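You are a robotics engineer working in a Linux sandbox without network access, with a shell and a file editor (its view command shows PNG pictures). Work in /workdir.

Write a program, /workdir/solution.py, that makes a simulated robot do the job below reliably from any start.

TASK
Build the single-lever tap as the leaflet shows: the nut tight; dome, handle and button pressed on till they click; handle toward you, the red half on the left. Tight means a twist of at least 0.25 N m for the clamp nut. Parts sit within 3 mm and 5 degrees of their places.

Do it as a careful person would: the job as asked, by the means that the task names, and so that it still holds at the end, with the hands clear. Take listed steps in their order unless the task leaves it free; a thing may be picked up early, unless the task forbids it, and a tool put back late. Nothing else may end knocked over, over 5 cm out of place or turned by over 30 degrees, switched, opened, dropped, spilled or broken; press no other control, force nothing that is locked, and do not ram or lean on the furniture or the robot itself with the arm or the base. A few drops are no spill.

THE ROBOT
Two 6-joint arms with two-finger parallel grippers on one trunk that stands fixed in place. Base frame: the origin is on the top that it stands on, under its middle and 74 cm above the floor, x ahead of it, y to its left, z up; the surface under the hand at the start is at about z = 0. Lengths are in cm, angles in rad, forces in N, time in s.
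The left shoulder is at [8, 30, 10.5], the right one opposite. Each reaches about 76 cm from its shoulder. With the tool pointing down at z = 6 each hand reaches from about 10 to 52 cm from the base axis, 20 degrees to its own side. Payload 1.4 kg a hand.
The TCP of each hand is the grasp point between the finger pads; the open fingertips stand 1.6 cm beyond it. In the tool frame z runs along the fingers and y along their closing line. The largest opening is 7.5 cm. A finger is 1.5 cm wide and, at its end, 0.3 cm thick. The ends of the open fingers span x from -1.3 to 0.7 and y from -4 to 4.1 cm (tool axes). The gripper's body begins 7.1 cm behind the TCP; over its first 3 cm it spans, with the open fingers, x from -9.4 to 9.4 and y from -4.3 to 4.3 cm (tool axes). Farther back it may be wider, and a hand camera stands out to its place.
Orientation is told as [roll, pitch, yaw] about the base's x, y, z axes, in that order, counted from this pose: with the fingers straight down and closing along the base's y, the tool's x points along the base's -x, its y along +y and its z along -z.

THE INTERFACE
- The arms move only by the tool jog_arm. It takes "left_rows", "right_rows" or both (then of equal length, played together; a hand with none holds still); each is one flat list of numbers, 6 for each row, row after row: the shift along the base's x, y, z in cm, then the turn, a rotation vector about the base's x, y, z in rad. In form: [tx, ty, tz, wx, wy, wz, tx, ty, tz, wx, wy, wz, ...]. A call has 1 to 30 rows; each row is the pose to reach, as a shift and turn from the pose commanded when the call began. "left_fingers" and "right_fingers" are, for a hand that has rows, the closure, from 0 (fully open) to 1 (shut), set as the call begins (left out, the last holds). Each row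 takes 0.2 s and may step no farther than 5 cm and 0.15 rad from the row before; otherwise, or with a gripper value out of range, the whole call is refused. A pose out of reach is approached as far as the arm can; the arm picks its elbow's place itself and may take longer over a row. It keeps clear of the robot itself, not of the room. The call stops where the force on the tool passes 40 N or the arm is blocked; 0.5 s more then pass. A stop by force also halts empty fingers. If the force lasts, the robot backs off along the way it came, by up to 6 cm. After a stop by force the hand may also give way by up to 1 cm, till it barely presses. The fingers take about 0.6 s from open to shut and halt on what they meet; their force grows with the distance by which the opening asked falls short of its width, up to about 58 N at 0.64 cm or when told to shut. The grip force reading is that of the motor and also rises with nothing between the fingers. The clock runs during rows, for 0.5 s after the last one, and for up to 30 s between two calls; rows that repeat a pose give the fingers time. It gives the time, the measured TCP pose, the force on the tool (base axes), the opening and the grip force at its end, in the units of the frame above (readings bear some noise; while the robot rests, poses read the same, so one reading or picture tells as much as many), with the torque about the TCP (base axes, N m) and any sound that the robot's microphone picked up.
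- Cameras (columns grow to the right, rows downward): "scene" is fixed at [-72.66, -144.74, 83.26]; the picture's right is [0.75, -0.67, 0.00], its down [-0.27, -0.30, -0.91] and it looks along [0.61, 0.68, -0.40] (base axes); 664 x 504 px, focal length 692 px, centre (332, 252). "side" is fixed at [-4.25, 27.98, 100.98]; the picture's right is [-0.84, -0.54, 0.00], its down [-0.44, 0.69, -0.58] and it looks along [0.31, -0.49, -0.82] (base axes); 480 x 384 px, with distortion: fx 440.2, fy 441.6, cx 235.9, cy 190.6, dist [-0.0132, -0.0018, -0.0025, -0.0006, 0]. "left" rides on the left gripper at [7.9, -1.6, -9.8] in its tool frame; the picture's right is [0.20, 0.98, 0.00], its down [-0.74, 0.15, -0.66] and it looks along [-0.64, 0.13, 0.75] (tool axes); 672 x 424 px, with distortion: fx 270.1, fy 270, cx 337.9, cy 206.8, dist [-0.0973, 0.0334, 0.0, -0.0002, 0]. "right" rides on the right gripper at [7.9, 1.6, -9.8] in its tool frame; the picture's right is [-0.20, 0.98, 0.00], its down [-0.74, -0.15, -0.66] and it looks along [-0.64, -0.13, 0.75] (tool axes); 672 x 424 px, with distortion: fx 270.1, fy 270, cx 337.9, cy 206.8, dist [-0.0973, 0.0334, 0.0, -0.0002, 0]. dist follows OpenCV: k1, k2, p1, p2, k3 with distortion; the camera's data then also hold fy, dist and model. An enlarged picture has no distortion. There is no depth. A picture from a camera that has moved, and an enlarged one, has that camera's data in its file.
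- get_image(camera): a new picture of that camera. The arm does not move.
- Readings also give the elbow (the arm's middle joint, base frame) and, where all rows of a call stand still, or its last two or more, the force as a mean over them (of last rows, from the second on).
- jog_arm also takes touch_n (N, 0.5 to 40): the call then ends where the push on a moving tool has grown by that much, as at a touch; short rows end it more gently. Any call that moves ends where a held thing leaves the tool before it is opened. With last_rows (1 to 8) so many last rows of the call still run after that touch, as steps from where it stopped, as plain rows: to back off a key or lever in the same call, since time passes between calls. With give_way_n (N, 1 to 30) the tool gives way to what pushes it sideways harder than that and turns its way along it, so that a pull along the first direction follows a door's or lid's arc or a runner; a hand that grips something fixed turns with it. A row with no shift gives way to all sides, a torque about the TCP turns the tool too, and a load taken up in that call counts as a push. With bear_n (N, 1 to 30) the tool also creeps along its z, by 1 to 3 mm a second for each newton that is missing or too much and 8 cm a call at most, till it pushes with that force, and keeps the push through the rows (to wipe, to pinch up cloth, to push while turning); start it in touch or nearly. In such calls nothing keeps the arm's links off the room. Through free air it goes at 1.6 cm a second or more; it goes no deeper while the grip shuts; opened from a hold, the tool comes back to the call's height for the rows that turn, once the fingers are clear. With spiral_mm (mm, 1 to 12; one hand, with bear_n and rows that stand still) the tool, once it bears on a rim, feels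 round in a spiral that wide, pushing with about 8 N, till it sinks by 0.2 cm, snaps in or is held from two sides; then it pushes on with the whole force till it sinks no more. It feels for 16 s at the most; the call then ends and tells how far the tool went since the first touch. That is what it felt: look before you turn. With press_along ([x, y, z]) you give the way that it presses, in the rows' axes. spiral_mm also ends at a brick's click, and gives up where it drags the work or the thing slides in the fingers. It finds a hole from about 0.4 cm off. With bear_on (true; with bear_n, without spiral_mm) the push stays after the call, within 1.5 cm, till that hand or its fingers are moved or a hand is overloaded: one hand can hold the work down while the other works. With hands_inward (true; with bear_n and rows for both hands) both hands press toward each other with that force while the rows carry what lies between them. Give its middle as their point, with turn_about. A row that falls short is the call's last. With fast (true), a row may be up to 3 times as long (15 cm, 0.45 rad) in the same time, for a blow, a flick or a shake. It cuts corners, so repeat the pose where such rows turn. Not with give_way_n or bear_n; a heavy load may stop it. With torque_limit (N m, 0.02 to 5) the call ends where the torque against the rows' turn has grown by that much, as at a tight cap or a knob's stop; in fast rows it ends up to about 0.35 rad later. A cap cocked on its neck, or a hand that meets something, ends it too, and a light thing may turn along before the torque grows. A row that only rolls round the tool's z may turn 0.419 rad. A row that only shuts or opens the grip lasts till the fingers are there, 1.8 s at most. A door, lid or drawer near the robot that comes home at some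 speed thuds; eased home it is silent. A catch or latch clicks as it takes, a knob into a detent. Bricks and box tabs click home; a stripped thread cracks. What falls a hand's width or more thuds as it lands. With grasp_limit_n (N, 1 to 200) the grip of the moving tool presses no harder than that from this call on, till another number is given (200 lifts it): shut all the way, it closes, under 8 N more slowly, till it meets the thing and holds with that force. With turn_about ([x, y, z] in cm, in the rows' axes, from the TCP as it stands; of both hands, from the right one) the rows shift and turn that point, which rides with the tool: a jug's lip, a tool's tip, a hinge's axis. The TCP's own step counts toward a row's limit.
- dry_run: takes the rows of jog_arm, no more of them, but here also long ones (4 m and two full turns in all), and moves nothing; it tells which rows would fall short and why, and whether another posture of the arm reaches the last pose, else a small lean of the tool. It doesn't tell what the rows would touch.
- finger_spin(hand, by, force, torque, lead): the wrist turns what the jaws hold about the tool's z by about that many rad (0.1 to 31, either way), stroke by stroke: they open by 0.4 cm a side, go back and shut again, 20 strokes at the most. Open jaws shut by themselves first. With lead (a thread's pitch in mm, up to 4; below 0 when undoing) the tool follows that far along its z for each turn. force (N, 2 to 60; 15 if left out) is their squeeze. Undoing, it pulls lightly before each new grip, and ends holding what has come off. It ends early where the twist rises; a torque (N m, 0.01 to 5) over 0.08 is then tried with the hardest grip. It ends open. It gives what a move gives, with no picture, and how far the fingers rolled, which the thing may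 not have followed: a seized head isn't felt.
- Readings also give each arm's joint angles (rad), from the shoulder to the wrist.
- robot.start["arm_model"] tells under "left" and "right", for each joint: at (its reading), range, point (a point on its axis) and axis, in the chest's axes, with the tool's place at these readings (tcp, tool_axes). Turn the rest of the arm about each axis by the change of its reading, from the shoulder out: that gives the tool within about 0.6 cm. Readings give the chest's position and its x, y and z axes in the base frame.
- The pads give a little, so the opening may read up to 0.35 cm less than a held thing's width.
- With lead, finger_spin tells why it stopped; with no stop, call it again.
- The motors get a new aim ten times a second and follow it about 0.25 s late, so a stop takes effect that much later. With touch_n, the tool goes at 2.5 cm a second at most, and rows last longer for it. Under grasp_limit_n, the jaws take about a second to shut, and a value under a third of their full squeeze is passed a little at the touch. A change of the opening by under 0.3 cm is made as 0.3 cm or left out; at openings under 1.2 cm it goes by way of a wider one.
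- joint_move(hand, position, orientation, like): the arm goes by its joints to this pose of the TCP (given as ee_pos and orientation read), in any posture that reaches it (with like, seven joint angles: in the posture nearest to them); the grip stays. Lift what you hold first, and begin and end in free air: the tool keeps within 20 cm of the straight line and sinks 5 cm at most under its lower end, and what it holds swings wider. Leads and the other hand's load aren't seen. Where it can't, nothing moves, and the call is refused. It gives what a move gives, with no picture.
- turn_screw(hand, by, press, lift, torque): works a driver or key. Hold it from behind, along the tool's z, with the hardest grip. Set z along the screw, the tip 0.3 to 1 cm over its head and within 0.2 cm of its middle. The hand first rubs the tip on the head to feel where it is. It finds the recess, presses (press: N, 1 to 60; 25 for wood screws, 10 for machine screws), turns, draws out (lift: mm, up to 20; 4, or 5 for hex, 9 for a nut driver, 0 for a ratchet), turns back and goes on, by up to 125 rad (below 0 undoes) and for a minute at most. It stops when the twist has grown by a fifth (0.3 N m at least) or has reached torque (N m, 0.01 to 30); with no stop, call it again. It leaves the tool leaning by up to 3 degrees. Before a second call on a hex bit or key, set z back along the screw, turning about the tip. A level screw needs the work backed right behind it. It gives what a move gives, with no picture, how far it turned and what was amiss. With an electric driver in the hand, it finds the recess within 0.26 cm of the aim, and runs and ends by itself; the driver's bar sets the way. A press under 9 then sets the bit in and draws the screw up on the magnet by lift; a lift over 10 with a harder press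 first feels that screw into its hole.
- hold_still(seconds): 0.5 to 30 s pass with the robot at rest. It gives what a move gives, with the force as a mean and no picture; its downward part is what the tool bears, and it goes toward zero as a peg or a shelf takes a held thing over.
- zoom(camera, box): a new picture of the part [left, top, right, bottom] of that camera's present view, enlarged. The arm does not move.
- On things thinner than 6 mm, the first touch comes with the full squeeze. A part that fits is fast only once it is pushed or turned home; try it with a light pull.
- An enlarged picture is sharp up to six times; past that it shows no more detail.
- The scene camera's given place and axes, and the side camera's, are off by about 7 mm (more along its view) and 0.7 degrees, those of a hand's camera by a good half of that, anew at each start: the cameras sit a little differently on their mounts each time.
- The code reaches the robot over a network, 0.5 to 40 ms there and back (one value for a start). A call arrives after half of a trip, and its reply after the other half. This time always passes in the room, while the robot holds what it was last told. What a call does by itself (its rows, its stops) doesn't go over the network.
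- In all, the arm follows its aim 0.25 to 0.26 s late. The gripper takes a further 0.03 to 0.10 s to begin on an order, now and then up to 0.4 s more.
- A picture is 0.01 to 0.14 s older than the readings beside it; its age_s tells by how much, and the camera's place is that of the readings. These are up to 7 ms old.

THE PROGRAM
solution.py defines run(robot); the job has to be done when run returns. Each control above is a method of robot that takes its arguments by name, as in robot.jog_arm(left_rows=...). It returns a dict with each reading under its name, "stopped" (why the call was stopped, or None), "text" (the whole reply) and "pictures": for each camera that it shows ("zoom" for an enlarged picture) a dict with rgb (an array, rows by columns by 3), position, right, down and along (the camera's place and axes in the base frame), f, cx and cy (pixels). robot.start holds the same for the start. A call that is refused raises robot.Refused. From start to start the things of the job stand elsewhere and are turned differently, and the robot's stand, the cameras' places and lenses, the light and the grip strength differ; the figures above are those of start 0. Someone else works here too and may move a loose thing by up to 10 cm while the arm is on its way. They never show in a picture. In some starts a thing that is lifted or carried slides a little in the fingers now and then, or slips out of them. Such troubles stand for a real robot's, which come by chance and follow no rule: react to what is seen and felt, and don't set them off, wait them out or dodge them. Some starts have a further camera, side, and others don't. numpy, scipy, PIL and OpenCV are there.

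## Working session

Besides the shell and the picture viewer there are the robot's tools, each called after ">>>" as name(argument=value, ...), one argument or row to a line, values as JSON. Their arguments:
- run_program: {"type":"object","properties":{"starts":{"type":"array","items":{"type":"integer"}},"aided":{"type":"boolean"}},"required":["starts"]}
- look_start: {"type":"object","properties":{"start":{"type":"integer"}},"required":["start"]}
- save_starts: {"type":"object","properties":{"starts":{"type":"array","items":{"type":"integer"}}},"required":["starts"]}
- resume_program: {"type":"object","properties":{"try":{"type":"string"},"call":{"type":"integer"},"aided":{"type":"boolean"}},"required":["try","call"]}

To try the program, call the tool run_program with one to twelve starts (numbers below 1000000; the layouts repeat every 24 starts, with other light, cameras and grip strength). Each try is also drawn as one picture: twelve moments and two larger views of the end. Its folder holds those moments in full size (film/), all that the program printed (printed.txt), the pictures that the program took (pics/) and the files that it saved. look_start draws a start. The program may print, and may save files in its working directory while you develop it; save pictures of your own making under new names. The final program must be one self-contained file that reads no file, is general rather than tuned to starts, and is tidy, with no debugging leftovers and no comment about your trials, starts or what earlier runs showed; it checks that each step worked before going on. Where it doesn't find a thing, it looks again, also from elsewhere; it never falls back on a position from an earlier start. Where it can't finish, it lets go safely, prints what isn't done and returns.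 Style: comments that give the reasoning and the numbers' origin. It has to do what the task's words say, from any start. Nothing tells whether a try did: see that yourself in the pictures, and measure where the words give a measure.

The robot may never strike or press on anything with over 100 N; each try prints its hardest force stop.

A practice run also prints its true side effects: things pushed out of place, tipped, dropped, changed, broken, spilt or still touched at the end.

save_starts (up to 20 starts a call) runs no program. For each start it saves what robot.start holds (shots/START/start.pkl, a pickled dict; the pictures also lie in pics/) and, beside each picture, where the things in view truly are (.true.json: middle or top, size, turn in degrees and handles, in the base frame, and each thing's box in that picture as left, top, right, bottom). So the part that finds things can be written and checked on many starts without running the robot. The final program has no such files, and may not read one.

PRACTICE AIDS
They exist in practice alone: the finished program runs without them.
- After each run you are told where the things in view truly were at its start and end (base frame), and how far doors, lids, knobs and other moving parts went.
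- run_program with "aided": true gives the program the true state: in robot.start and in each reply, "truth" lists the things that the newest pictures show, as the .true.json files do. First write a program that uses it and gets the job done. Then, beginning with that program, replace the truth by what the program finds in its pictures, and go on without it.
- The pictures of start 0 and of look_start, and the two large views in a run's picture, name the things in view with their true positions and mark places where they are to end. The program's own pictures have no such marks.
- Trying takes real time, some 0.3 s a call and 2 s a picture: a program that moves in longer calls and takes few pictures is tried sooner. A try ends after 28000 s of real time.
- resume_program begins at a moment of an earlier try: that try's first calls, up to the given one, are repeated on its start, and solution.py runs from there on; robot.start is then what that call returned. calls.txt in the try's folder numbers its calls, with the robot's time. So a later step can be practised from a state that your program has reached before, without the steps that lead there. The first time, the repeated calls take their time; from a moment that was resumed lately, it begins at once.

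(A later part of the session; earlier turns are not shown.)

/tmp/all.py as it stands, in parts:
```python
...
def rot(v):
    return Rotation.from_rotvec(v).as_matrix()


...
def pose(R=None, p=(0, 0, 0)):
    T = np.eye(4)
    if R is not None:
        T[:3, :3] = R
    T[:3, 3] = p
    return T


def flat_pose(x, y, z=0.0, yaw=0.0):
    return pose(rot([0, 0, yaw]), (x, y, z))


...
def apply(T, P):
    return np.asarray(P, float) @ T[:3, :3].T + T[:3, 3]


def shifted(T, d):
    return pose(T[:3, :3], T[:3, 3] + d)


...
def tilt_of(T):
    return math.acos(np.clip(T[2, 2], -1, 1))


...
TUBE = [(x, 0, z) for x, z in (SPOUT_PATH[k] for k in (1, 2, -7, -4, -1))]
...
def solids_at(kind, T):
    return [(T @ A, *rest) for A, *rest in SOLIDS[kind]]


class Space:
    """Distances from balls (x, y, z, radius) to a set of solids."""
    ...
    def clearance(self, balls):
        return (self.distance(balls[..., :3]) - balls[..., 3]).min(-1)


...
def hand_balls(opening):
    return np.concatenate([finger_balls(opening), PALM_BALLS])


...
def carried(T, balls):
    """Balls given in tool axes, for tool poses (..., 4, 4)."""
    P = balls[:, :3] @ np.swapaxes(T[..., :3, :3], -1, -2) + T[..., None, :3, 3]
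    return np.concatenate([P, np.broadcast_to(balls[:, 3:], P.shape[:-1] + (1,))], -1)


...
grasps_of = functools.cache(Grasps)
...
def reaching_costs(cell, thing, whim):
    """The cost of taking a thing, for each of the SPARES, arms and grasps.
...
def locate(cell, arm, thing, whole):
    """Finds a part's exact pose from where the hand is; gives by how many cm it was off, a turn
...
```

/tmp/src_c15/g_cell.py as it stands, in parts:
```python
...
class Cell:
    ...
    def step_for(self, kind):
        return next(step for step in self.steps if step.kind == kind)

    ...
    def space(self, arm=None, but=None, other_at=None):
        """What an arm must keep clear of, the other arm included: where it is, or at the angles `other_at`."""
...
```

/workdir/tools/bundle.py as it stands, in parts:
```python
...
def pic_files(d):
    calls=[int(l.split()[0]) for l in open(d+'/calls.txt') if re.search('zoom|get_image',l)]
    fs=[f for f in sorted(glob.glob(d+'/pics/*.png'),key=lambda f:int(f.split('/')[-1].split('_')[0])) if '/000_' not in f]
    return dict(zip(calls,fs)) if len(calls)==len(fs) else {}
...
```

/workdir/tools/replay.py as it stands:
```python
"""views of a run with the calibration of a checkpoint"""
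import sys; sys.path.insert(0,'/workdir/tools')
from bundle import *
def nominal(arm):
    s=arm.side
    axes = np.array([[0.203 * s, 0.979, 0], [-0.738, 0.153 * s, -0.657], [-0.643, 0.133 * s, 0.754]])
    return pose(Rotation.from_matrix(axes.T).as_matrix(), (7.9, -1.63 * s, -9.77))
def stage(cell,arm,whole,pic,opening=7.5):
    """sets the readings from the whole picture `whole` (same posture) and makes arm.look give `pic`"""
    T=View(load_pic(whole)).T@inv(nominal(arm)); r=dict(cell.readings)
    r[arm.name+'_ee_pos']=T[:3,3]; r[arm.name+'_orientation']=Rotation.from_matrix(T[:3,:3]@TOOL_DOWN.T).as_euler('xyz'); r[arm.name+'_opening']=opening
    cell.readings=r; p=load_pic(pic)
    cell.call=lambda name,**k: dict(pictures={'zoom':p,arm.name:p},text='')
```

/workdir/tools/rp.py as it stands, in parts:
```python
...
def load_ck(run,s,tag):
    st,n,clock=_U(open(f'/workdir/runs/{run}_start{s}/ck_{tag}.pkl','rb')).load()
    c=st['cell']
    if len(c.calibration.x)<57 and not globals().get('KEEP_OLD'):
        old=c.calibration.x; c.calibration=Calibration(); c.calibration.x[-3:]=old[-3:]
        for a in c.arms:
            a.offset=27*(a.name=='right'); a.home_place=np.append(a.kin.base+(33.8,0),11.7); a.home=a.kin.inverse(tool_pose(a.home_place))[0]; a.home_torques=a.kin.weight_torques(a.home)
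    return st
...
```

```bash
cd /workdir; cat src/k_handle.py
```

```text
# ---------------------------------------------------------- taking and leaving
# A part on the tap has about 1 mm of play round the axis; its height and its turn are in question.
ON_TAP = spread((0.06, 0.06, 0.4), 0.025, 0.15)
# The fingers let go this much wider than the part.
LETTING_GO = 1.4


def middle_of(cell, thing):
    return apply(cell.pose_of(thing), shape_of(thing.kind).middle)


def go_to_view(cell, arm, thing, near, whim, used=()):
    """Moves to a posture close to the angles `near` from which the camera sees a thing well, if there is one,
    and from another side than from the places `used`.

    A loose thing is seen steeply and with all that lies round it, with the fingers 10 cm over the
    table. A part on the tap is seen closer and more from the side, which shows its height.
    """
    closest, slant = (20, 0.9) if thing in cell.stack else (26, 0.55)
    point = middle_of(cell, thing)
    bearing = math.atan2(*(point[:2] - arm.kin.base)[::-1])
    poses = []
    for turn, lean in itertools.product(np.arange(-6, 7) * 0.3, (-0.15, 0.1, 0.35, 0.6)):
        T = tool_pose(point, bearing + turn, lean)
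        poses += [shifted(T, point - apply(T @ arm.mount, (closest + farther) * unit((0, row, 1))))
                  for row in (-0.45, -0.2) for farther in (0, 4, 9, 15)]
    q, margin = arm.reach(np.array(poses))
    cameras = np.array(poses) @ arm.mount
    rays = cameras[:, :3, 3] - point
    sight_lines = point + unit(rays)[:, None] * np.array([4, 6, 8, 11, 14, 18])[:, None]
    # All of the thing should be in the picture's upper half, which is free of the fingers.
    C = carried(np.linalg.inv(cameras), part_balls(thing.kind, cell.pose_of(thing)))
    cut_off = ((np.abs(C[..., 1] / C[..., 2] + 0.3) > 0.38) | (np.abs(C[..., 0] / C[..., 2]) > 1.1)).mean(1)
    cost = (0.6 * np.linalg.norm(q - near, axis=1) + 0.1 * np.linalg.norm(rays, axis=1) + 6 * cut_off
            + 1.5 * np.abs(np.arccos(unit(rays)[:, 2]) - slant) + whim * cell.chance.random(len(q))
            + 2 * ramp(cell.space(but=thing).distance(sight_lines).min(1), 1.5, -0.5))
    if thing in cell.stack and thing.kind in LEVERED:
        # From a side, a turn would look like a droop.
        cost += 2.5 * np.abs(unit(rays) @ cell.pose_of(thing)[:3, 1])
    for eye in used:
        cost += 6 * ramp(unit(rays[:, :2]) @ unit((eye - point)[:2]), math.cos(0.9), 1)
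    gaps = room(arm, q, hand_balls(FULL_OPENING), cell.space(arm))
    cost = np.where((margin > 0.05) & (gaps > 2), cost + 0.5 * np.maximum(4 - gaps, 0), np.inf)
    if cost.min() < np.inf:
        travel(arm, q[cost.argmin()], FULL_OPENING)
    return cost.min() < np.inf


def inspect(cell, arm, thing, guesses=()):
    """Measures how a part sits on the tap, also trying `guesses` in the tap's axes; tells whether it shows."""
    shape = shape_of(thing.kind)
    view = arm.look(middle_of(cell, thing), max(shape.radius + 1.5, 6 if guesses else 4.5))
    cell.measure_tap(arm, view, but=thing)
    tap, others = cell.tap_shapes(but=thing)
    poses = [cell.tap @ T for T in (cell.stack[thing], *guesses)]
    doubt, others = cell.doubt(arm, poses[0], ON_TAP, True), [(tap, cell.tap), *others]

    def turned(steps):
        return [cell.tap @ flat_pose(0, 0, 0, 0.03 * k) @ cell.stack[thing] for k in steps]
    fit = search(view, shape, poses + turned(range(-20, 21)) * (thing.kind in LEVERED), doubt, others, keep=4)
    if fit.score < 0.5 and thing.kind in LEVERED:
        # It may have been knocked round.
        fit = fit.or_better(search(view, shape, turned(range(21, 190)), doubt, others, keep=4))
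    if fit.score < 0.5 or fit.count < 40:
        return False
    T = cell.learn(arm, view, fit, ON_TAP, True)
    cell.stack[thing] = inv(cell.tap) @ T
    return True


def grounded(cell, spout):
    """The spout's pose with its hub on what lies under it: the peg's board or the table."""
    under = apply(spout.T, (0, 0, 2.4)) * (1, 1, 0) + 0.6 * UP
    ground = 1.2 * (cell.space(but=spout).distance(under) < 0)
    lowest = apply(spout.T, Shape(pieces_of("spout", 24)[0]).vertices)[:, 2].min()
    return shifted(spout.T, (ground - lowest) * UP)


def locate(cell, arm, thing, whole):
    """Finds a part's exact pose from where the hand is; gives by how many cm it was off, a turn
    counted as the way of a fingertip 4 cm out.

    Only a picture that holds the `whole` spout tells its tilt where it lies on something. From right
    over it a part may be hidden; the look from the side has to do then.
    """
    kind, middle = thing.kind, pose(p=shape_of(thing.kind).middle)
    before = cell.pose_of(thing) @ middle
    if thing in cell.stack and not whole:
        # A tube or a lever is now too near the lens to be measured, and the part has just been.
        cell.measure_tap(arm, arm.look(before[:3, 3], shape_of(kind).radius + 3), but=thing)
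    elif thing in cell.stack:
        if not inspect(cell, arm, thing):
            raise Setback(f"the {kind} doesn't show on the tap")
    else:
        T, shift = levelled(kind, thing.T), max(thing.blur / 2, 0.8)
        freedom = spread((shift, shift, 0.03), 0.004, 0.15)
        if kind == "spout" and cell.space(but=thing).clearance(part_balls(kind, T)) < 0.5:
            T, freedom = grounded(cell, thing), spread((shift, shift, 0.15), 0.08 if whole else 0.02, 0.1)
        others, rest = [(shape_of(k, 24), A) for k, A in cell.standing(thing)], rest_of(kind, T)
        guesses = [T]
        if whole and thing.tumbled and kind in LIDS and rest < 2:
            guesses.append(T @ inv(RESTS[kind][rest]) @ RESTS[kind][1 - rest])
        fit = max((examine(cell, arm, kind, guess, others, freedom) for guess in guesses), key=lambda f: f.support)
        if fit.count < 60 and not whole:
            return 0.0
        # Chrome that mirrors the table may show only a third of its edges; its colours then have to agree.
        needed = 0.55 if fit.surprise > 12 else 0.3 if Sight(fit.view).agreement(kind, fit.T) > 0.75 else 0.42
        if fit.score < needed or fit.count < 60:
            thing.quality = 0.0
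            thing.refuted.append(thing.T[:3, 3])
            # If it merely lies another way up or a little aside, it shows best from here.
            scan(cell, arm)
            raise Setback(f"the {kind} isn't where it was")
        # A fit that is far from its guess tells of a moved part, not of the arm's errors.
        thing.T = cell.learn(arm, fit.view, fit, freedom) if fit.surprise < 30 else fit.T
        thing.quality, thing.blur, thing.rival = max(thing.quality, fit.score), blur(cell, arm, thing.T), fit.rival
    off = gap(cell.pose_of(thing) @ middle, before)
    return max(norm(off[:3]), 4 * norm(off[3:]))


def look_over(cell, arm, thing, near, whim):
    """Looks at a part and its neighbours from a safe height; tells whether it lay where it was thought to."""
    park(cell.other(arm))
    if thing.kind == "handle" and thing not in cell.stack and (thing.tumbled or rest_of(thing.kind, thing.T) > 0):
        # From afar it looks much the same either way up, so the near look searches for it anew.
        thing.quality = Thing.FOUND
    used = []
    while len(used) < 3 and go_to_view(cell, arm, thing, near, whim, used):
        before = middle_of(cell, thing)
        used.append(scan(cell, arm).eye)
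        if norm(middle_of(cell, thing) - before) > 4:
            return False
        locate(cell, arm, thing, whole=True)
        if not thing.rival:
            break
    return True


def grip(cell, plan):
    """Takes a last look from over the part and shuts the fingers on it; False if it has moved."""
    arm, thing = plan.arm, plan.thing
    park(cell.other(arm))
    travel(arm, over(arm, cell.pose_of(thing) @ plan.grasp, HOVER), plan.opening)
    for _ in range(3):
        arm.steady(over(arm, cell.pose_of(thing) @ plan.grasp, HOVER))
        arm.take_up_load()
        off = locate(cell, arm, thing, whole=False)
        if off > 1.5:
            return False
        if off < 0.4:
            break
    T = cell.pose_of(thing) @ plan.grasp
    arm.settle(over(arm, T, 3), 0.15)
    for attempt in range(3):
        off = arm.steady(T)
        # Friction holds a stretched arm up by 0.4 cm at the most, and a fingertip may brush the table.
        if off[2] > (0.5 if attempt else 0.9):
            arm.line(over(arm, T, HOVER))
            raise Setback(f"the fingers met something on their way to the {thing.kind}")
        if norm(off[:3]) < 0.15:
            break
        arm.take_up_load()
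    arm.set_opening(0)
    # The pads give by up to 0.35 cm.
    if not plan.width - 0.5 < arm.opening < plan.width + 0.15:
        arm.set_opening(plan.opening)
        arm.line(over(arm, T, HOVER))
        raise Setback(f"the fingers didn't shut on the {thing.kind}")
    arm.held, arm.held_width, arm.held_score = thing, arm.opening, 1.0
    thing.quality, thing.rival, thing.tumbled = 1.0, False, False
    T = inv(arm.true_pose()) @ cell.pose_of(thing)
    # The fingers draw the part to their middle.
    arm.in_hand = arm.as_gripped = shifted(T, (0, -apply(T, plan.grasp[:3, 3])[1], 0))
    cell.stack.pop(thing, None)
    return True


def take(cell, planner, whim):
    """Grips a part as `planner` tells, planning anew after each look; gives the plan that it followed."""
    looked = set()
    for _ in range(9):
        plan = planner()
        arm, thing = plan.arm, plan.thing
        # A plan counts as failed till it has got through.
        thing.failures.append(plan)
        if (arm, thing) not in looked:
            near = arm.angles(cell.pose_of(thing) @ plan.grasp) if plan.cost < math.inf else arm.read_angles()
            if look_over(cell, arm, thing, near, whim):
                looked.add((arm, thing))
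        elif plan.cost == math.inf:
            raise Setback(f"no hand can get at the {thing.kind}")
        elif grip(cell, plan):
            thing.failures.clear()
            return plan
        else:
            looked.clear()
        thing.failures.pop()
    raise Setback(f"the {thing.kind} doesn't stay in its place")


def look_in_hand(cell, arm):
    shape = shape_of(arm.held.kind)
    cell.measure_held(arm, arm.look(apply(arm.held_pose, shape.middle), shape.radius + 1.5))


def lift(cell, arm):
    """Raises the held part. It may slide in the fingers, so it is its own rise that counts."""
    spout = arm.held.kind == "spout"
    arm.set_load(SPOUT_WEIGHT * spout)
    # The spout has to come off its peg.
    goal = arm.held_pose[2, 3] + HOVER + 1.5 * spout
    for _ in range(3):
        if goal - arm.held_pose[2, 3] > 0.8:
            arm.steady(over(arm, arm.true_pose(), goal - arm.held_pose[2, 3]))
            arm.take_up_load()
            look_in_hand(cell, arm)


def let_go(cell, arm, on_tap=None):
    """Opens the hand and draws it up. The part is left on the table, or at the pose `on_tap`."""
    arm.set_load(0.0)
    thing, tool = arm.held, arm.true_pose()
    arm.set_opening(arm.held_width + LETTING_GO + 0.15)
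    arm.held, rise = None, HOVER
    if on_tap is None:
        thing.T, thing.blur = levelled(thing.kind, tool @ arm.in_hand), 2.0
        thing.tumbled = tilt_of(tool @ arm.in_hand) > 0.3
    else:
        cell.stack[thing] = on_tap
        if norm(tool[:2, 3] - cell.tap[:2, 3]) < 4:
            rise = max(stack_top(cell) + 1.5 + TIP - tool[2, 3], 3)
    if abs(tool[2, 1]) > 0.2:
        # One finger is partly under the part, so the hand first draws back along the fingers.
        tool = tool @ pose(p=(0, 0, -2))
        arm.line(tool)
    arm.line(shifted(tool, rise * UP))


def choose_place(cell, arm):
    """The pose in which to let go of the held part: as level as may be, where it has the easiest way on."""
    thing = arm.held
    step = next(step for step in cell.steps if step.kind == thing.kind and step.thing not in cell.stack)
    detour, (poses, tipping) = Detour(cell, thing, step), releases(thing.kind)
    onward = np.where(detour.free, np.minimum(detour.lying, 50), np.inf)
    onward += (0.3 + step.whim) * cell.chance.random(onward.shape)
    balls, space = hand_balls(arm.held_width + 1), planning_space(cell, arm, thing)
    least, best, place = tipping + onward.min(1)[:, None], math.inf, None
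    for rest, k in zip(*np.unravel_index(least.argsort(None), least.shape)):
        if least[rest, k] < best - 0.5:
            tools = detour.places @ poses[rest, k] @ inv(arm.in_hand)
            cost = pose_cost(arm, [tools, over(arm, tools, HOVER)], balls, space) + tipping[rest, k] + onward[rest]
            if cost.min() < best:
                best, place = cost.min(), detour.places[cost.argmin()] @ poses[rest, k]
    if place is None:
        raise Setback(f"no place to put the {thing.kind} down")
    return place


def put_down(cell, arm):
    T = choose_place(cell, arm)
    travel(arm, shifted(T @ inv(arm.in_hand), HOVER * UP))
    look_in_hand(cell, arm)
    arm.settle(shifted(T @ inv(arm.in_hand), 2.5 * UP), 0.2)
    # The table is where the hand stays behind its command.
    for height in np.arange(0.8, -1.8, -0.5):
        if arm.steady(shifted(T @ inv(arm.in_hand), height * UP))[2] > 0.3:
            break
    let_go(cell, arm)
```

```bash
cd /workdir; cat src/e_space.py; cat tools/bundle.py | head -60
```

```text
# ----------------------------------------------------------------- free space
# A solid is (pose, half sizes, whether it is round about its z, radius of a skin round it).
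def cuboid(lo, hi, T=np.eye(4)):
    return T @ pose(p=np.add(lo, hi) / 2), np.subtract(hi, lo) / 2, False, 0.0


def drum(r, z0, z1, bore=-1e3):
    return pose(p=(0, 0, (z0 + z1) / 2)), np.array([r, bore, (z1 - z0) / 2]), True, 0.0


def capsule(a, b, r):
    z = unit(np.subtract(b, a))
    x = unit(np.cross(z, [0.3, 0.5, 0.8]))
    T = pose(np.stack([x, np.cross(z, x), z], 1), np.add(a, b) / 2)
    return T, np.array([0, 0, norm(np.subtract(b, a)) / 2]), False, r


TUBE = [(x, 0, z) for x, z in (SPOUT_PATH[k] for k in (1, 2, -7, -4, -1))]
# The tube's straight part rises by 0.46 rad.
TUBE_AXES = rot([0, -0.46, 0])
SOLIDS = {
    "base ring": [drum(2.9, 0, 1.1, bore=2.15)],
    "glide ring": [drum(2.76, 0, 0.4, bore=2.15)],
    "spout": [drum(2.75, 0, 4.76)] + [capsule(a, b, 1.05) for a, b in zip(TUBE, TUBE[1:])],
    "cartridge": [drum(1.75, 0, 3.4), drum(1.2, 0, 4.6), drum(0.64, 0, 6.0),
                  cuboid((1.6, -0.25, 0.2), (2.01, 0.25, 3.27))],
    "nut": [drum(2.4, 0, 2.6)],
    "dome": [drum(2.75, 0, 3.63)],
    "handle": [drum(2.25, 0, 1.98), drum(0.4, 0, 2.57), cuboid((1.5, -0.87, -0.34), (8.69, 0.87, 0.34), LEVER)],
    "button": [drum(1, 0, 1)],
    "tap": [cuboid((-5.5, -7, 0), (5.5, 7, BOARD_TOP)), cuboid((-1.3, -9.4, 0), (1.3, 9.4, 0.6)),
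            drum(2.1, 0, BODY_TOP)],
    "peg board": [cuboid((-4, -4.5, 0), (18, 4.5, 1.2)), drum(1.9, 0, 5.8)],
    "ribbed board": [cuboid((-8.5, -3.5, 0), (8.5, 3.5, 0.8))]
    + [cuboid((x - 0.4, -3.3, 0), (x + 0.4, 3.3, 1.6)) for x in (-5.7, -3.3, 3.3, 5.7)],
    # The sheet with 1 cm to spare, and the stand behind it.
    "leaflet": [cuboid((-3, -22, 0), (1, 22, 30.7), SHEET), cuboid((-20, -22, 0), (-6, 22, 13))],
}


def solids_at(kind, T):
    return [(T @ A, *rest) for A, *rest in SOLIDS[kind]]


class Space:
    """Distances from balls (x, y, z, radius) to a set of solids."""

    def __init__(self, solids):
        poses, half, self.round, skin = (np.array(column) for column in zip(*solids))
        self.axes, self.places = poses[:, :3, :3].astype(np.float32), poses[:, :3, 3].astype(np.float32)
        self.half, self.skin = half.astype(np.float32), skin.astype(np.float32)

    def distance(self, P):
        flat, best = P.reshape(-1, 3).astype(np.float32), np.inf
        for axes, place, half, is_round, skin in zip(self.axes, self.places, self.half, self.round, self.skin):
            x, y, z = np.abs(axes.T @ (flat - place).T)
            if is_round:
                x = y = np.sqrt(x * x + y * y)
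            x, y, z = x - half[0], (half[1] - y if is_round else y - half[1]), z - half[2]
            outside = np.sqrt(np.maximum(x, 0) ** 2 + np.maximum(y, 0) ** 2 + np.maximum(z, 0) ** 2)
            best = np.minimum(best, outside + np.minimum(np.maximum(np.maximum(x, y), z), 0) - skin)
        return best.reshape(P.shape[:-1])

    def clearance(self, balls):
        return (self.distance(balls[..., :3]) - balls[..., 3]).min(-1)


def finger_balls(opening):
    """Balls that fill the fingers; they grow toward the palm, where the hand's place is less sure."""
    table, balls = np.array(FINGER[::-1]), []
    for z in (1.45, 0.9, 0.2, -0.7, -1.8, -3.2, -4.7, -6.2):
        x0, x1, inner, outer = (np.interp(z, table[:, 0], table[:, k]) for k in (1, 2, 3, 4))
        r, spare = (outer - inner) / 2, 0.08 * (1.45 - z)
        for x in np.linspace(x0 + r, x1 - r, int((x1 - x0) / (0.45 + 1.5 * r)) + 2):
            balls += [(x, side * (opening / 2 + inner + r + spare), z, r + spare) for side in (1, -1)]
    return np.array(balls)


# Palm, gripper motor, camera bracket and camera, from the robot's description and its pictures.
PALM_BALLS = np.array([(x, y, -8.7, 1.9) for x in (-7.8, -5.2, -2.7, -0.2) for y in (-4.2, -1.4, 1.4, 4.2)]
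                      + [(-4.4, 0, -12.5, 3.6), (4.3, 0, -11.8, 1.6), (8.6, -1.3, -10.6, 2.3), (8.6, 1.3, -10.6, 2.3)])


def hand_balls(opening):
    return np.concatenate([finger_balls(opening), PALM_BALLS])


def part_balls(kind, T):
    points = apply(T, shape_of(kind, 12).vertices)
    if kind in ("spout", "handle"):
        points = np.concatenate([points[::3], apply(T, shape_of(kind, 12).surface_points(1.6)[0])])
    _, first = np.unique(np.round(points / 1.2), axis=0, return_index=True)
    return np.c_[points[first], np.full(len(first), 0.1)]


def carried(T, balls):
    """Balls given in tool axes, for tool poses (..., 4, 4)."""
    P = balls[:, :3] @ np.swapaxes(T[..., :3, :3], -1, -2) + T[..., None, :3, 3]
    return np.concatenate([P, np.broadcast_to(balls[:, 3:], P.shape[:-1] + (1,))], -1)


def link_balls(points):
    """Balls along an arm's links, from the points of Kinematics.chain."""
    rows = [(0, 1, 0.35, 4.5), (0, 1, 0.7, 4.5), (1, 2, 0, 5.2), (1, 2, 0.25, 4.8), (1, 2, 0.5, 4.3),
            (1, 2, 0.75, 4.3), (2, 3, 0, 4.8), (3, 4, 0, 4.2), (3, 4, 0.7, 3.8)]
    a, b, t, r = (np.array(column) for column in zip(*rows))
    P = points[..., a, :] * (1 - t[:, None]) + points[..., b, :] * t[:, None]
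    return np.concatenate([P, np.broadcast_to(r[:, None], P.shape[:-1] + (1,))], -1)


def arm_rods(arm, q):
    """Rods (from, to, radius) round an arm's links, its wrist motors and its hand camera."""
    T, (shoulder, elbow, wrist, centre, motor) = arm.chain(q)
    return [(np.append(arm.kin.base, 0), shoulder, 4.5), (shoulder, elbow, 4.0), (elbow, wrist, 4.5),
            (wrist, centre, 3.5), (centre, motor, 3.3), (apply(T, (-2, 0, -13)), apply(T, (8.8, 0, -10.6)), 1.0),
            (apply(T, (8.8, -1.7, -10.8)), apply(T, (8.8, 1.7, -10.8)), 1.8)]


def plate_zone(kin):
    """The rod round an arm's plate that the robot won't enter: 4.1 cm by dry runs, and 0.8 for the commands' play."""
    return np.append(kin.base - (0, 7.3), 2.9), np.append(kin.base + (0, 7.3), 2.9), 4.9


def own_clearance(kin, q, balls):
    """How far the tool's balls stay from the arm's own foot, upper arm and plate, by the robot's own readings."""
    T, points = kin.chain(q)
    shoulder, balls, best = points[..., 0, :], carried(T, balls), np.inf
    for a, b, r in ((np.append(kin.base, 0), shoulder, 5.0), (shoulder, points[..., 1, :], 3.5), plate_zone(kin)):
        d, to = (b - a)[..., None, :], balls[..., :3] - a[..., None, :]
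        t = np.clip((to * d).sum(-1, keepdims=True) / (d * d).sum(-1, keepdims=True), 0, 1)
        best = np.minimum(best, (np.linalg.norm(to - t * d, axis=-1) - r - balls[..., 3]).min(-1))
    return best
"""in-hand pictures of a kind, with the pose in camera axes"""
import sys,re; sys.path.insert(0,'/workdir/tools')
from rp import *
def pic_files(d):
    calls=[int(l.split()[0]) for l in open(d+'/calls.txt') if re.search('zoom|get_image',l)]
    fs=[f for f in sorted(glob.glob(d+'/pics/*.png'),key=lambda f:int(f.split('/')[-1].split('_')[0])) if '/000_' not in f]
    return dict(zip(calls,fs)) if len(calls)==len(fs) else {}
def in_hand_views(kind,runs,per=3):
    out=[]
    for d in runs:
        run,s=d.split('/')[-1].split('_start')
        try: cell=load_ck(run,s,'p1')['cell']; W=[json.loads(l) for l in open(d+'/weigh.txt')]
        except Exception: continue
        P=pic_files(d)
        L=open(d+'/out.txt').read().splitlines(); got=[]; g=None
        for i,l in enumerate(L):
            n=int(l[1:].split()[0]) if l.startswith('[') else 0
            if 'gripped True' in l: g=n; op=float(l.split()[4])
            if 'LET_GO' in l or 'SETBACK' in l: g=None
            if g and 'fit %s score'%kind in l and not any(n==x[0] for x in got):
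                w=[w for w in W if w['kind']==kind and w['n']>g]
                if w: got.append((n,g,op,w[0]))
        for g in sorted({x[1] for x in got}):
            for n,_,op,w in [x for x in got if x[1]==g][:per]:
                if n not in P: continue
                arm=cell.arms[w['arm']=='right']; v=View(load_pic(P[n]),arm.mount)
                v.blockers=[(Shape(*hand_pieces(op,0.12)),inv(arm.mount))]
                out.append(dict(name=f'{run}_{s}_{n}',grip=f'{run}_{s}_{g}',view=v,T=np.array(w['in_hand']),op=op,arm=w['arm']))
    return out
def draw(view,shape,T,spacing=4):
    im=view.rgb.copy(); e=view.edge_points(shape,T,spacing)
    im=cv2.resize(im,None,fx=2,fy=2,interpolation=cv2.INTER_CUBIC)
    for (u,v),s in zip(e['uv'],e['strong']): cv2.circle(im,(int((2*u+0.5)*16),int((2*v+0.5)*16)),14,(255,0,255) if s else (0,255,0),-1,cv2.LINE_AA,4)
    return im
def edge_ids(view,shape,T,spacing):
    """edge_points plus the vertex pair and share of each point"""
    e=view.edge_points(shape,T,spacing)
    if len(e['P'])==0: return e
    A,B=shape.vertices[shape.edges[:,0]],shape.vertices[shape.edges[:,1]]
    d=B-A; t=np.clip(((e['P'][:,None]-A)*d).sum(2)/np.maximum((d*d).sum(1),1e-12),0,1)
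    k=np.linalg.norm(A+t[...,None]*d-e['P'][:,None],axis=2).argmin(1)
    e['a'],e['b'],e['t']=shape.edges[k,0],shape.edges[k,1],t[np.arange(len(k)),k][:,None]
    return e
def adjust(V,make,p0,sigma,reaches=(8,6,5,4,3,3,2,2),cov=None,verbose=True):
    names=list(p0); p=np.array([p0[k] for k in names],float); pp=p.copy(); S=np.diag(1/np.array([sigma[k] for k in names])**2)
    for v in V: v.setdefault('T0',v['T'].copy())
    cov=cov if cov is not None else np.diag(np.array([0.3,0.05,0.3,0.02,0.06,0.04])**2); K=np.linalg.inv(cov)
    for reach in reaches:
        shape=Shape(*make(dict(zip(names,p))))
        dV=np.array([(np.concatenate([x[0] for x in make(dict(zip(names,p+1e-4*np.eye(len(p))[j])))])-shape.vertices)/1e-4 for j in range(len(p))])
        H=S.copy(); g=-S@(p-pp); back=[]; sc=[]
        for v in V:
            view=v['view']; T=v['T']; e=edge_ids(view,shape,T,4.)
            if len(e['P'])<30: continue
            r=max(2,int(round(reach*view.f/600)))
            off,clear=nearest_edges(view,e['uv'],e['normal'],r)
            W=apply(T,e['P']); J=pixel_jacobian(view,W,e['normal'],T[:3,3])
            dP=dV[:,e['a']]*(1-e['t'])+dV[:,e['b']]*e['t']
            Jp=np.einsum('jnk,nk->nj',dP@T[:3,:3].T,J[:,:3])
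            wt=np.where(e['strong'],1,.4); w=wt*clear/(1+(off/(0.3*r))**2)/4
```

```bash
cd /workdir; cat > /tmp/t1.py <<'E'
import sys; sys.path.insert(0,'/workdir/tools')
from replay import *
import lib
ck=load_ck('042',2028,'p3'); cell=ck['cell']
P=pic_files('runs/042_start2028')
sp=next(t for t in cell.things if t.kind=='spout'); step=cell.step_for('spout')
arm=cell.arms[0]; print(arm.name)
g=grasps_of('spout')
def report():
    print(np.round(sp.T[:3,3],2), round(math.degrees(tilt_of(sp.T)),1), 'tube z',np.round(apply(sp.T,np.array(TUBE))[:,2],2))
    tk=reaching_costs(cell,sp,0)
    print('taking finite',np.isfinite(tk).sum((1,2)), round(tk.min(),1))
    T=sp.T
    # which obstacle blocks
    for n in range(len(g.G)):
        tool=T@g.G[n]
        if g.width[n]==2.1 and tool[2,2]<-0.8:
            B=carried(tool,hand_balls(3.0))
            own=Space(solids_at('spout',T)).clearance(B); tap=cell.space(but=sp).clearance(B); tab=(B[:,2]-B[:,3]).min()
            if min(tap,tab)>-0.6: print('  ',n,np.round(g.G[n][:3,3],1),'own %.2f others %.2f table %.2f'%(own,tap,tab), np.round(tk[:,0,n],1))
for w,z in ((99,100),(125,126)):
    stage(cell,arm,P[w],P[z])
    if w==125: sp.T=shifted(flat_pose(0,0,0,-0.0)@sp.T,(0.5,-1.4,0.3)); sp.T=shifted(pose(rot([0,0,-0.38]))@shifted(sp.T,-sp.T[:3,3]),sp.T[:3,3])
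    try: print(locate(cell,arm,sp,True))
    except Exception as e: print('ERR',e)
    report()
E
python /tmp/t1.py; grep -n "def room" -A14 src/g_cell.py
```

```text
left
0.3571425174301027
[42.62 29.35  3.54] 101.4 tube z [2.88 2.82 0.92 0.85 1.18]
taking finite [52 39] 0.4
   180 [6.2 1.  3.7] own 0.45 others 0.70 table 1.18 [inf inf]
   181 [5.9 1.  3.6] own 0.45 others 0.70 table 1.18 [inf inf]
   182 [5.6 1.  3.5] own 0.45 others 0.79 table 1.27 [inf inf]
   183 [6.3 1.  3.5] own 0.45 others 0.24 table 1.56 [inf inf]
   184 [6.  1.  3.3] own 0.45 others 0.24 table 1.56 [inf inf]
   185 [5.8 1.1 3.2] own 0.45 others 0.33 table 1.65 [inf inf]
   186 [5.4 1.  3. ] own 0.45 others 0.32 table 1.64 [inf inf]
   187 [6.5 1.  3.2] own 0.45 others -0.21 table 1.59 [inf inf]
   188 [6.2 1.  3.1] own 0.45 others -0.55 table 1.59 [inf inf]
   189 [5.9 1.  2.9] own 0.45 others -0.12 table 1.68 [inf inf]
   190 [5.6 1.  2.8] own 0.45 others -0.13 table 1.67 [inf inf]
   239 [6.1 1.  3.7] own 0.45 others 0.70 table 1.17 [0.6 2.4]
   242 [6.2 1.1 3.4] own 0.45 others 0.24 table 1.56 [1.7 2.5]
   245 [6.1 1.  3.1] own 0.45 others -0.46 table 1.59 [inf inf]
   246 [6.4 1.  3.2] own 0.45 others -0.21 table 1.59 [inf inf]
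   307 [7.7 1.  4.5] own 0.45 others 0.57 table 0.92 [inf inf]
   308 [7.4 1.  4.3] own 0.45 others 0.56 table 0.92 [inf inf]
   309 [7.1 1.  4.2] own 0.45 others 0.54 table 1.01 [inf inf]
   310 [6.8 1.  4. ] own 0.45 others 0.54 table 1.00 [inf inf]
   311 [7.8 1.  4.2] own 0.45 others 0.22 table 1.31 [inf inf]
   312 [7.5 1.  4.1] own 0.45 others 0.12 table 1.31 [inf inf]
   313 [7.3 1.1 3.9] own 0.45 others 0.09 table 1.40 [inf inf]
   314 [6.9 1.  3.8] own 0.45 others 0.09 table 1.39 [inf inf]
   316 [8. 1. 4.] own 0.45 others -0.09 table 1.33 [inf inf]
   317 [7.7 1.  3.8] own 0.45 others -0.41 table 1.34 [inf inf]
   318 [7.4 1.  3.7] own 0.45 others -0.40 table 1.43 [inf inf]
   319 [7.1 1.  3.5] own 0.45 others -0.08 table 1.41 [inf inf]
   321 [8.1 0.9 3.7] own 0.45 others -0.22 table 0.91 [inf inf]
   382 [7.3 1.  4.3] own 0.44 others 0.56 table 0.92 [0.6 2.3]
   383 [7.6 1.  4.4] own 0.45 others 0.57 table 0.92 [0.6 2.4]
   386 [7.5 1.  4. ] own 0.45 others 0.12 table 1.31 [4.5 3.8]
   387 [7.7 1.1 4.2] own 0.45 others 0.22 table 1.31 [4.7 2.1]
   390 [7.3 1.  3.6] own 0.30 others -0.26 table 1.43 [inf inf]
   391 [7.6 1.  3.8] own 0.45 others -0.53 table 1.33 [inf inf]
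   392 [7.9 1.  3.9] own 0.45 others -0.12 table 1.33 [inf 10.]
   450 [9.2 1.  5.2] own 0.45 others 1.01 table 0.67 [inf inf]
   451 [8.9 1.  5.1] own 0.45 others 0.85 table 0.67 [inf inf]
   452 [8.6 1.  4.9] own 0.45 others 0.88 table 0.76 [inf inf]
   453 [8.3 1.  4.8] own 0.45 others 0.93 table 0.75 [inf inf]
   454 [9.3 1.  5. ] own 0.45 others 0.73 table 1.06 [inf inf]
   455 [9.  1.  4.8] own 0.45 others 0.69 table 1.06 [inf inf]
   456 [8.8 1.1 4.7] own 0.45 others 0.75 table 1.15 [inf inf]
   457 [8.4 1.  4.5] own 0.45 others 0.71 table 1.14 [inf inf]
   458 [9.5 1.  4.7] own 0.45 others 0.65 table 1.08 [inf inf]
   459 [9.2 1.  4.6] own 0.45 others 0.46 table 1.08 [inf inf]
   461 [8.6 1.  4.3] own 0.45 others -0.52 table 1.16 [inf inf]
   520 [8.8 1.  5. ] own 0.45 others 0.85 table 0.67 [0.6 2.3]
   521 [9.1 1.  5.2] own 0.45 others 1.01 table 0.67 [0.7 2.4]
   524 [9.  1.  4.8] own 0.45 others 0.67 table 1.06 [0.9 1.5]
   525 [9.2 1.1 4.9] own 0.45 others 0.73 table 1.05 [0.8 1.5]
   529 [9.1 1.  4.5] own 0.45 others -0.58 table 1.08 [inf inf]
   530 [9.4 1.  4.7] own 0.45 others -0.12 table 1.08 [inf 9.9]
   577 [11.2  1.   6.2] own 0.45 others 1.94 table 0.33 [inf inf]
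   578 [10.9  1.   6. ] own 0.45 others 1.86 table 0.33 [inf inf]
   579 [10.6  1.   5.9] own 0.45 others 1.91 table 0.42 [inf inf]
   580 [11.3  1.   5.9] own 0.45 others 1.82 table 0.72 [inf inf]
   581 [11.   1.   5.8] own 0.45 others 1.78 table 0.72 [inf inf]
   582 [10.8  1.1  5.7] own 0.45 others 1.75 table 0.81 [inf inf]
   583 [11.2  1.   5.5] own 0.45 others 1.53 table 0.74 [inf inf]
   584 [10.9  1.   5.4] own 0.45 others -0.04 table 0.83 [inf inf]
   585 [11.3  0.8  5.3] own 0.45 others 0.73 table 0.31 [inf inf]
   642 [10.8  1.   6. ] own 0.45 others 1.83 table 0.33 [0.8 2.3]
   643 [11.1  1.   6.1] own 0.45 others 1.94 table 0.33 [0.9 2.4]
   646 [11.   1.   5.8] own 0.45 others 1.52 table 0.72 [0.4 1.5]
   647 [11.2  1.1  5.9] own 0.45 others 1.75 table 0.72 [0.5 1.6]
   651 [11.1  1.   5.5] own 0.45 others -0.57 table 0.74 [inf inf]
   652 [11.4  1.   5.6] own 0.45 others -0.07 table 0.74 [inf 8.7]
   691 [12.9  1.   7. ] own 0.45 others 2.98 table -0.01 [inf inf]
   692 [12.6  1.   6.9] own 0.45 others 3.03 table 0.08 [inf inf]
   693 [13.   1.   6.8] own 0.45 others 2.89 table 0.38 [inf inf]
   694 [12.8  1.1  6.6] own 0.45 others 2.76 table 0.47 [inf inf]
   695 [12.9  1.   6.4] own 0.45 others 1.61 table 0.50 [inf inf]
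   696 [13.   0.9  6.1] own 0.44 others 0.51 table 0.07 [inf inf]
   753 [12.5  1.   6.8] own 0.45 others 2.39 table 0.09 [2.3 2.4]
   754 [12.8  1.   7. ] own 0.45 others 2.84 table -0.01 [4.5 2.3]
   755 [13.1  1.   7.1] own 0.45 others 3.04 table -0.01 [4.6 3. ]
   758 [12.7  1.   6.6] own 0.45 others 1.38 table 0.47 [0.6 1.6]
   759 [13.   1.   6.7] own 0.45 others 2.05 table 0.38 [0.6 1.5]
   760 [13.2  1.1  6.9] own 0.45 others 2.78 table 0.38 [0.7 1.6]
   764 [13.1  1.   6.5] own 0.45 others -0.52 table 0.40 [inf inf]
   765 [13.4  1.   6.6] own 0.45 others 0.34 table 0.40 [7.3 1.7]
ERR the spout isn't where it was
[40.74 31.87  2.53] 71.5 tube z [2.67 2.52 2.15 1.89 1.05]
taking finite [44 45] 0.4
   172 [5.7 0.6 4.1] own 0.45 others 1.35 table 1.01 [inf inf]
   173 [5.4 0.6 4. ] own 0.45 others 1.63 table 1.01 [1.1 8.7]
   174 [6.  0.7 4.1] own 0.45 others -0.23 table 1.24 [inf inf]
   175 [5.7 0.7 4. ] own 0.45 others 1.71 table 1.25 [2.4 3.9]
   176 [5.4 0.8 3.9] own 0.45 others 2.71 table 1.25 [0.6 2.1]
   178 [5.8 0.8 3.8] own 0.45 others 1.69 table 1.54 [1.5 2.6]
   179 [5.5 0.9 3.7] own 0.45 others 2.45 table 1.54 [0.5 1.5]
   180 [6.2 1.  3.7] own 0.45 others -0.38 table 1.66 [inf inf]
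   181 [5.9 1.  3.6] own 0.45 others 2.09 table 1.68 [1.4 2.5]
   182 [5.6 1.  3.5] own 0.45 others 2.19 table 1.67 [0.4 1.5]
   183 [6.3 1.  3.5] own 0.45 others 0.17 table 1.26 [inf inf]
   184 [6.  1.  3.3] own 0.45 others 1.84 table 1.27 [2.3 3.7]
   185 [5.8 1.1 3.2] own 0.45 others 1.99 table 1.27 [0.6 2. ]
   233 [5.9 0.8 4.1] own 0.33 others 1.73 table 1.24 [inf inf]
   236 [6.  0.9 4. ] own 0.36 others 2.25 table 1.52 [inf inf]
   239 [6.1 1.  3.7] own 0.45 others 2.17 table 1.66 [inf inf]
   240 [6.4 1.  3.8] own 0.45 others -0.09 table 1.67 [inf inf]
   242 [6.2 1.1 3.4] own 0.45 others 1.93 table 1.26 [inf inf]
   295 [7.2 0.6 4.8] own 0.45 others 1.34 table 0.96 [inf inf]
   296 [6.9 0.6 4.7] own 0.45 others 1.79 table 0.96 [1.1 8.7]
   298 [7.5 0.7 4.9] own 0.45 others -0.26 table 1.19 [inf inf]
   299 [7.2 0.7 4.7] own 0.45 others 1.14 table 1.20 [inf inf]
   300 [6.9 0.8 4.6] own 0.45 others 1.93 table 1.20 [0.6 2.1]
   303 [7.3 0.8 4.6] own 0.45 others 0.89 table 1.49 [inf inf]
   304 [7.  0.9 4.4] own 0.45 others 2.10 table 1.49 [0.5 1.5]
   305 [6.7 0.8 4.3] own 0.45 others 2.12 table 1.49 [0.4 1.5]
   308 [7.4 1.  4.3] own 0.45 others 1.18 table 1.63 [inf inf]
   309 [7.1 1.  4.2] own 0.45 others 1.93 table 1.62 [0.5 1.5]
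   310 [6.8 1.  4. ] own 0.45 others 1.94 table 1.63 [0.4 1.5]
   311 [7.8 1.  4.2] own 0.45 others -0.29 table 1.21 [inf inf]
   312 [7.5 1.  4.1] own 0.45 others 1.61 table 1.22 [inf inf]
   313 [7.3 1.1 3.9] own 0.45 others 1.82 table 1.22 [0.6 2. ]
   370 [7.1 0.6 4.8] own 0.45 others 2.04 table 0.96 [inf inf]
   374 [7.1 0.7 4.7] own 0.45 others 2.08 table 1.20 [inf inf]
   375 [7.4 0.8 4.8] own 0.45 others 2.08 table 1.19 [inf inf]
   378 [7.2 0.8 4.5] own 0.45 others 2.13 table 1.49 [inf inf]
   379 [7.5 0.9 4.7] own 0.45 others 2.20 table 1.47 [inf inf]
   382 [7.3 1.  4.3] own 0.44 others 1.94 table 1.63 [inf inf]
   383 [7.6 1.  4.4] own 0.45 others 1.99 table 1.61 [inf inf]
   384 [7.9 1.  4.6] own 0.45 others 1.35 table 1.61 [inf inf]
   386 [7.5 1.  4. ] own 0.45 others 1.83 table 1.22 [inf inf]
   387 [7.7 1.1 4.2] own 0.45 others 1.88 table 1.21 [inf inf]
   439 [8.7 0.6 5.6] own 0.45 others 0.19 table 0.91 [inf inf]
   440 [8.4 0.6 5.5] own 0.45 others 0.34 table 0.91 [1.1 8.7]
   442 [9.  0.7 5.6] own 0.45 others -0.57 table 1.14 [inf inf]
   443 [8.7 0.7 5.4] own 0.45 others 0.34 table 1.15 [inf inf]
   444 [8.4 0.8 5.3] own 0.45 others 0.52 table 1.15 [0.6 2.1]
   447 [8.8 0.8 5.3] own 0.45 others 0.17 table 1.44 [inf inf]
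   448 [8.5 0.9 5.2] own 0.45 others 0.76 table 1.44 [0.5 1.5]
   449 [8.2 0.8 5. ] own 0.45 others 0.95 table 1.44 [0.4 1.5]
   451 [8.9 1.  5.1] own 0.45 others 0.21 table 1.58 [inf inf]
   452 [8.6 1.  4.9] own 0.45 others 1.17 table 1.57 [0.5 1.5]
   453 [8.3 1.  4.8] own 0.45 others 1.34 table 1.58 [0.4 1.5]
   455 [9.  1.  4.8] own 0.45 others 0.57 table 1.17 [inf inf]
   456 [8.8 1.1 4.7] own 0.45 others 1.54 table 1.17 [0.6 2. ]
   508 [8.6 0.6 5.5] own 0.45 others 0.40 table 0.91 [inf inf]
   512 [8.6 0.7 5.4] own 0.45 others 0.47 table 1.15 [inf inf]
   513 [8.9 0.8 5.6] own 0.45 others 0.58 table 1.14 [inf inf]
   516 [8.7 0.8 5.3] own 0.45 others 0.66 table 1.44 [inf inf]
   517 [9.  0.9 5.4] own 0.45 others 0.74 table 1.42 [inf inf]
   520 [8.8 1.  5. ] own 0.45 others 1.04 table 1.57 [inf inf]
   521 [9.1 1.  5.2] own 0.45 others 1.09 table 1.56 [inf inf]
   522 [9.4 1.  5.3] own 0.45 others 1.15 table 1.56 [inf inf]
   524 [9.  1.  4.8] own 0.45 others 1.41 table 1.17 [inf inf]
   525 [9.2 1.1 4.9] own 0.45 others 1.45 table 1.16 [inf inf]
   569 [10.7  0.6  6.5] own 0.45 others -0.36 table 0.84 [inf inf]
   570 [10.4  0.6  6.4] own 0.45 others -0.36 table 0.84 [inf inf]
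   572 [10.7  0.7  6.4] own 0.45 others -0.45 table 1.09 [inf inf]
   573 [10.4  0.8  6.3] own 0.45 others -0.11 table 1.09 [inf 9.8]
   576 [10.5  0.9  6.2] own 0.45 others 0.17 table 1.37 [4.2 5. ]
   579 [10.6  1.   5.9] own 0.45 others 0.01 table 1.51 [6.3 7.1]
   582 [10.8  1.1  5.7] own 0.45 others 0.33 table 1.11 [0.9 2.1]
   630 [10.6  0.6  6.5] own 0.45 others -0.36 table 0.84 [inf inf]
   634 [10.6  0.7  6.4] own 0.45 others -0.11 table 1.09 [inf inf]
   635 [10.9  0.8  6.6] own 0.45 others -0.13 table 1.07 [inf inf]
   638 [10.7  0.8  6.2] own 0.45 others 0.17 table 1.37 [inf inf]
   639 [11.   0.9  6.4] own 0.45 others 0.16 table 1.36 [inf inf]
   642 [10.8  1.   6. ] own 0.45 others 0.66 table 1.51 [inf inf]
   643 [11.1  1.   6.1] own 0.45 others 0.64 table 1.49 [inf inf]
   646 [11.   1.   5.8] own 0.45 others 0.52 table 1.11 [inf inf]
   647 [11.2  1.1  5.9] own 0.45 others 0.60 table 1.09 [inf inf]
   738 [12.3  0.6  7.3] own 0.45 others -0.42 table 0.78 [inf inf]
   739 [12.6  0.6  7.5] own 0.45 others -0.43 table 0.77 [inf inf]
   743 [12.4  0.7  7.2] own 0.45 others -0.18 table 1.02 [inf inf]
   744 [12.6  0.7  7.4] own 0.45 others -0.18 table 1.02 [inf inf]
   745 [12.9  0.8  7.5] own 0.45 others -0.60 table 1.00 [inf inf]
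   748 [12.4  0.9  7.1] own 0.45 others -0.08 table 1.31 [inf inf]
   749 [12.7  0.8  7.2] own 0.45 others -0.18 table 1.31 [inf inf]
   753 [12.5  1.   6.8] own 0.45 others -0.09 table 1.44 [inf inf]
   754 [12.8  1.   7. ] own 0.45 others -0.40 table 1.44 [inf inf]
   758 [12.7  1.   6.6] own 0.45 others -0.16 table 1.04 [inf inf]
   759 [13.   1.   6.7] own 0.45 others -0.35 table 1.04 [inf inf]
159:def room(arm, q, balls, space):
160-    """The least gap between the arm at joint angles (..., 6) and anything else."""
161-    T, points = arm.chain(q)
162-    every = np.concatenate([carried(T, balls), link_balls(points)], -2)
163-    # The table's height is known better than the place of any thing, hence the 0.25 cm.
164-    table = (every[..., 2] - every[..., 3]).min(-1) + 0.25
165-    return np.minimum(np.minimum(space.clearance(every), table), own_clearance(arm.kin, q, balls))
166-
167-
168-def arm_balls(arm):
169-    balls = hand_balls(arm.opening)
170-    return balls if arm.held is None else np.concatenate([balls, part_balls(arm.held.kind, arm.in_hand)])
171-
172-
173-def tucked(arm, heading):
```

```bash
cd /workdir; grep -n "plan" exp/dev.py | head -20; cat exp/full.py | head -60; grep -n "def space" -A22 src/g_cell.py
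```

```text
def wrap_method(cls,name,after):
    f=getattr(cls,name)
    def g(self,*a,**k):
        r=f(self,*a,**k); after(r,self,*a,**k); return r
    setattr(cls,name,g)
def announced(name,text):
    f=globals()[name]
    def g(*a,**k):
        say(name.upper(),text(*a,**k)); return f(*a,**k)
    globals()[name]=g
TRUE_NAME={v:k for k,v in KINDS.items()}
def truth(kind): show_truth(TRUE_NAME[kind])
def plan_text(p):
    return '%s %s cost %.1f %s lean %.2f open %.1f at %s target %s'%(p.thing.kind,p.arm.name,p.cost,'VIA' if p.target is None else 'final',tilt_of(-p.grasp),p.opening,p.thing.T[:2,3],'' if p.target is None else np.r_[p.target[:3,3],yaw_of(p.target)])
logged('best_plan',lambda r,*a: say('plan',plan_text(r)))
announced('grip',lambda cell,plan: plan_text(plan))
logged('grip',lambda r,cell,plan: say('gripped',r,plan.arm.opening,plan.arm.reading('grasp_force'),plan.arm.read_angles(),g6(gap(inv(plan.arm.in_hand),plan.grasp)) if r else ''))
logged('locate',lambda r,cell,arm,thing,whole: (say('located',thing.kind,'off %.2f'%r,cell.pose_of(thing)[:3,3]),truth(thing.kind)))
logged('inspect',lambda r,cell,arm,thing,*a: (say('inspected',thing.kind,r,g6(gap(cell.stack[thing],np.eye(4)))),truth(thing.kind)))
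logged('examine',lambda f,cell,arm,kind,*a: 'locate' in (sys._getframe(2).f_code.co_name,sys._getframe(3).f_code.co_name) and keep(f.view,shape_of(kind),f,kind,'LOCATE'))
logged('look_in_hand',lambda r,cell,arm: truth(arm.held.kind))
announced('put_down',lambda cell,arm: arm.held.kind)
logged('choose_place',lambda r,cell,arm: say('place',r[:3,3],'tilt %.2f yaw %.2f'%(tilt_of(r),yaw_of(r)),'tool lean %.2f'%tilt_of(-r@inv(arm.in_hand))))
announced('let_go',lambda cell,arm,on_tap=None: '%s %s'%(arm.held.kind,(arm.true_pose()@arm.in_hand)[:3,3]))
announced('swivel',lambda cell,step,yaw: '%s %.2f'%(step.kind,yaw))
logged('under_spout',lambda r,cell,thing: r and say('UNDER SPOUT',thing.kind))
announced('survey',lambda cell,wanted,tries: [t.kind for t in wanted][:2])
logged('go_to_view',lambda r,cell,arm,thing,*a: say('view',thing.kind,arm.name,arm.true_pose()[:3,3],'lean %.2f'%tilt_of(-arm.true_pose())))
wrap_method(Arm,'steady',lambda r,self,*a: say('  steady',g6(r)))
def fstate(self):
    return 'z %.2f %s F %s M %s op %.2f'%(self.height,g6(gap(self.arm.held_pose,self.goal(self.height)))[[0,1,3,4,5]],self.arm.reading('ft_force'),self.arm.reading('wrist_torque'),self.arm.opening)
wrap_method(Fitting,'see',lambda r,self,*a,**k: say('  see',fstate(self)))
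wrap_method(Fitting,'play',lambda r,self,h,f=0,t=0,**k: say('  play to %.2f F %.0f turn %.2f:'%(np.ravel(h)[-1],np.ravel(f)[-1],np.ravel(t)[-1]),fstate(self)))
for _n in ('approach','slide_on','press','tighten','swivel'):
    def _w(n):
        f=getattr(Fitting,n)
        def g(self,*a):
            say(n.upper(),self.step.kind,*a); f(self,*a); say('done',n,self.step.secured); truth(self.step.kind)
        setattr(Fitting,n,g)
    _w(_n)
_init=Setback.__init__
def _sb(self,*a): _init(self,*a); say('SETBACK',*a)
Setback.__init__=_sb
_persist=persist; _S['p']=0; _S['skip']=0
def persist(cell,step,action):
    _S['p']+=1
    if _S['p']<_S['skip']: return True
    checkpoint('p%d'%_S['p'],dict(cell=cell,p=_S['p']))
    say('CAL',cell.calibration.x[-3:],cell.calibration.x[:6]*100,cell.calibration.x[27:33]*100)
    say('=====',action.__name__,step.kind); r=_persist(cell,step,action); say('RESULT',action.__name__,step.kind,r,'whim',step.whim,'cpu %.0f'%time.process_time()); return r
_run=run
def run(robot):
    global Cell,wake_up,survey
    st=resumed(robot)
    if st:
        cell=_S['cell']=st['cell']; cell.readings=robot.start; _S['skip']=st['p']; real=survey
        cell.disturbed=True
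        for s in cell.steps: s.__dict__.setdefault('whim',0.0)
        for t in cell.things:
            t.__dict__.setdefault('tumbled',False)
75:    def space(self, arm=None, but=None, other_at=None):
76-        """What an arm must keep clear of, the other arm included: where it is, or at the angles `other_at`."""
77-        solids = [s for kind, T in self.standing(but) for s in solids_at(kind, T)] + self.walls
78-        # Each arm stands on a plate.
79-        solids += [cuboid((-4.5, -10.5, 0), (4.5, 10.5, 2.2), flat_pose(*a.kin.base)) for a in self.arms]
80-        rods = list(MAST)
81-        if arm:
82-            other = self.other(arm)
83-            q = other.read_angles() if other_at is None else other_at
84-            rods += arm_rods(other, q)
85-            solids += [cuboid((-10.5, -7.5, -10), (2.5, 7.5, 2.6), other.true_pose(q)), capsule(*plate_zone(other.kin))]
86-        return Space(solids + [capsule(a, b, r + 1.5) for a, b, r in rods])
87-
88-    def tap_shapes(self, but=None):
89-        """The tap as far as it is built: one shape for all that is round its axis or fixed, and the
90-        (shape, pose) of tube, stem and lever, which may swivel and so tell nothing of its place."""
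91-        parts = [(pieces_of(thing.kind, 48), T) for thing, T in self.stack.items() if thing is not but]
92-        return (Shape(*pieces_of("tap", 48), *(moved(pieces[0], T) for pieces, T in parts)),
93-                [(Shape(*pieces[1:]), self.tap @ T) for pieces, T in parts if pieces[1:]])
94-
95-    # ---- measuring with a hand's camera
96-    def doubt(self, arm, T, freedom, on_tap=False):
97-        """Covariance of where a thing at T may seem to be: the arm's errors and its own freedom."""
```

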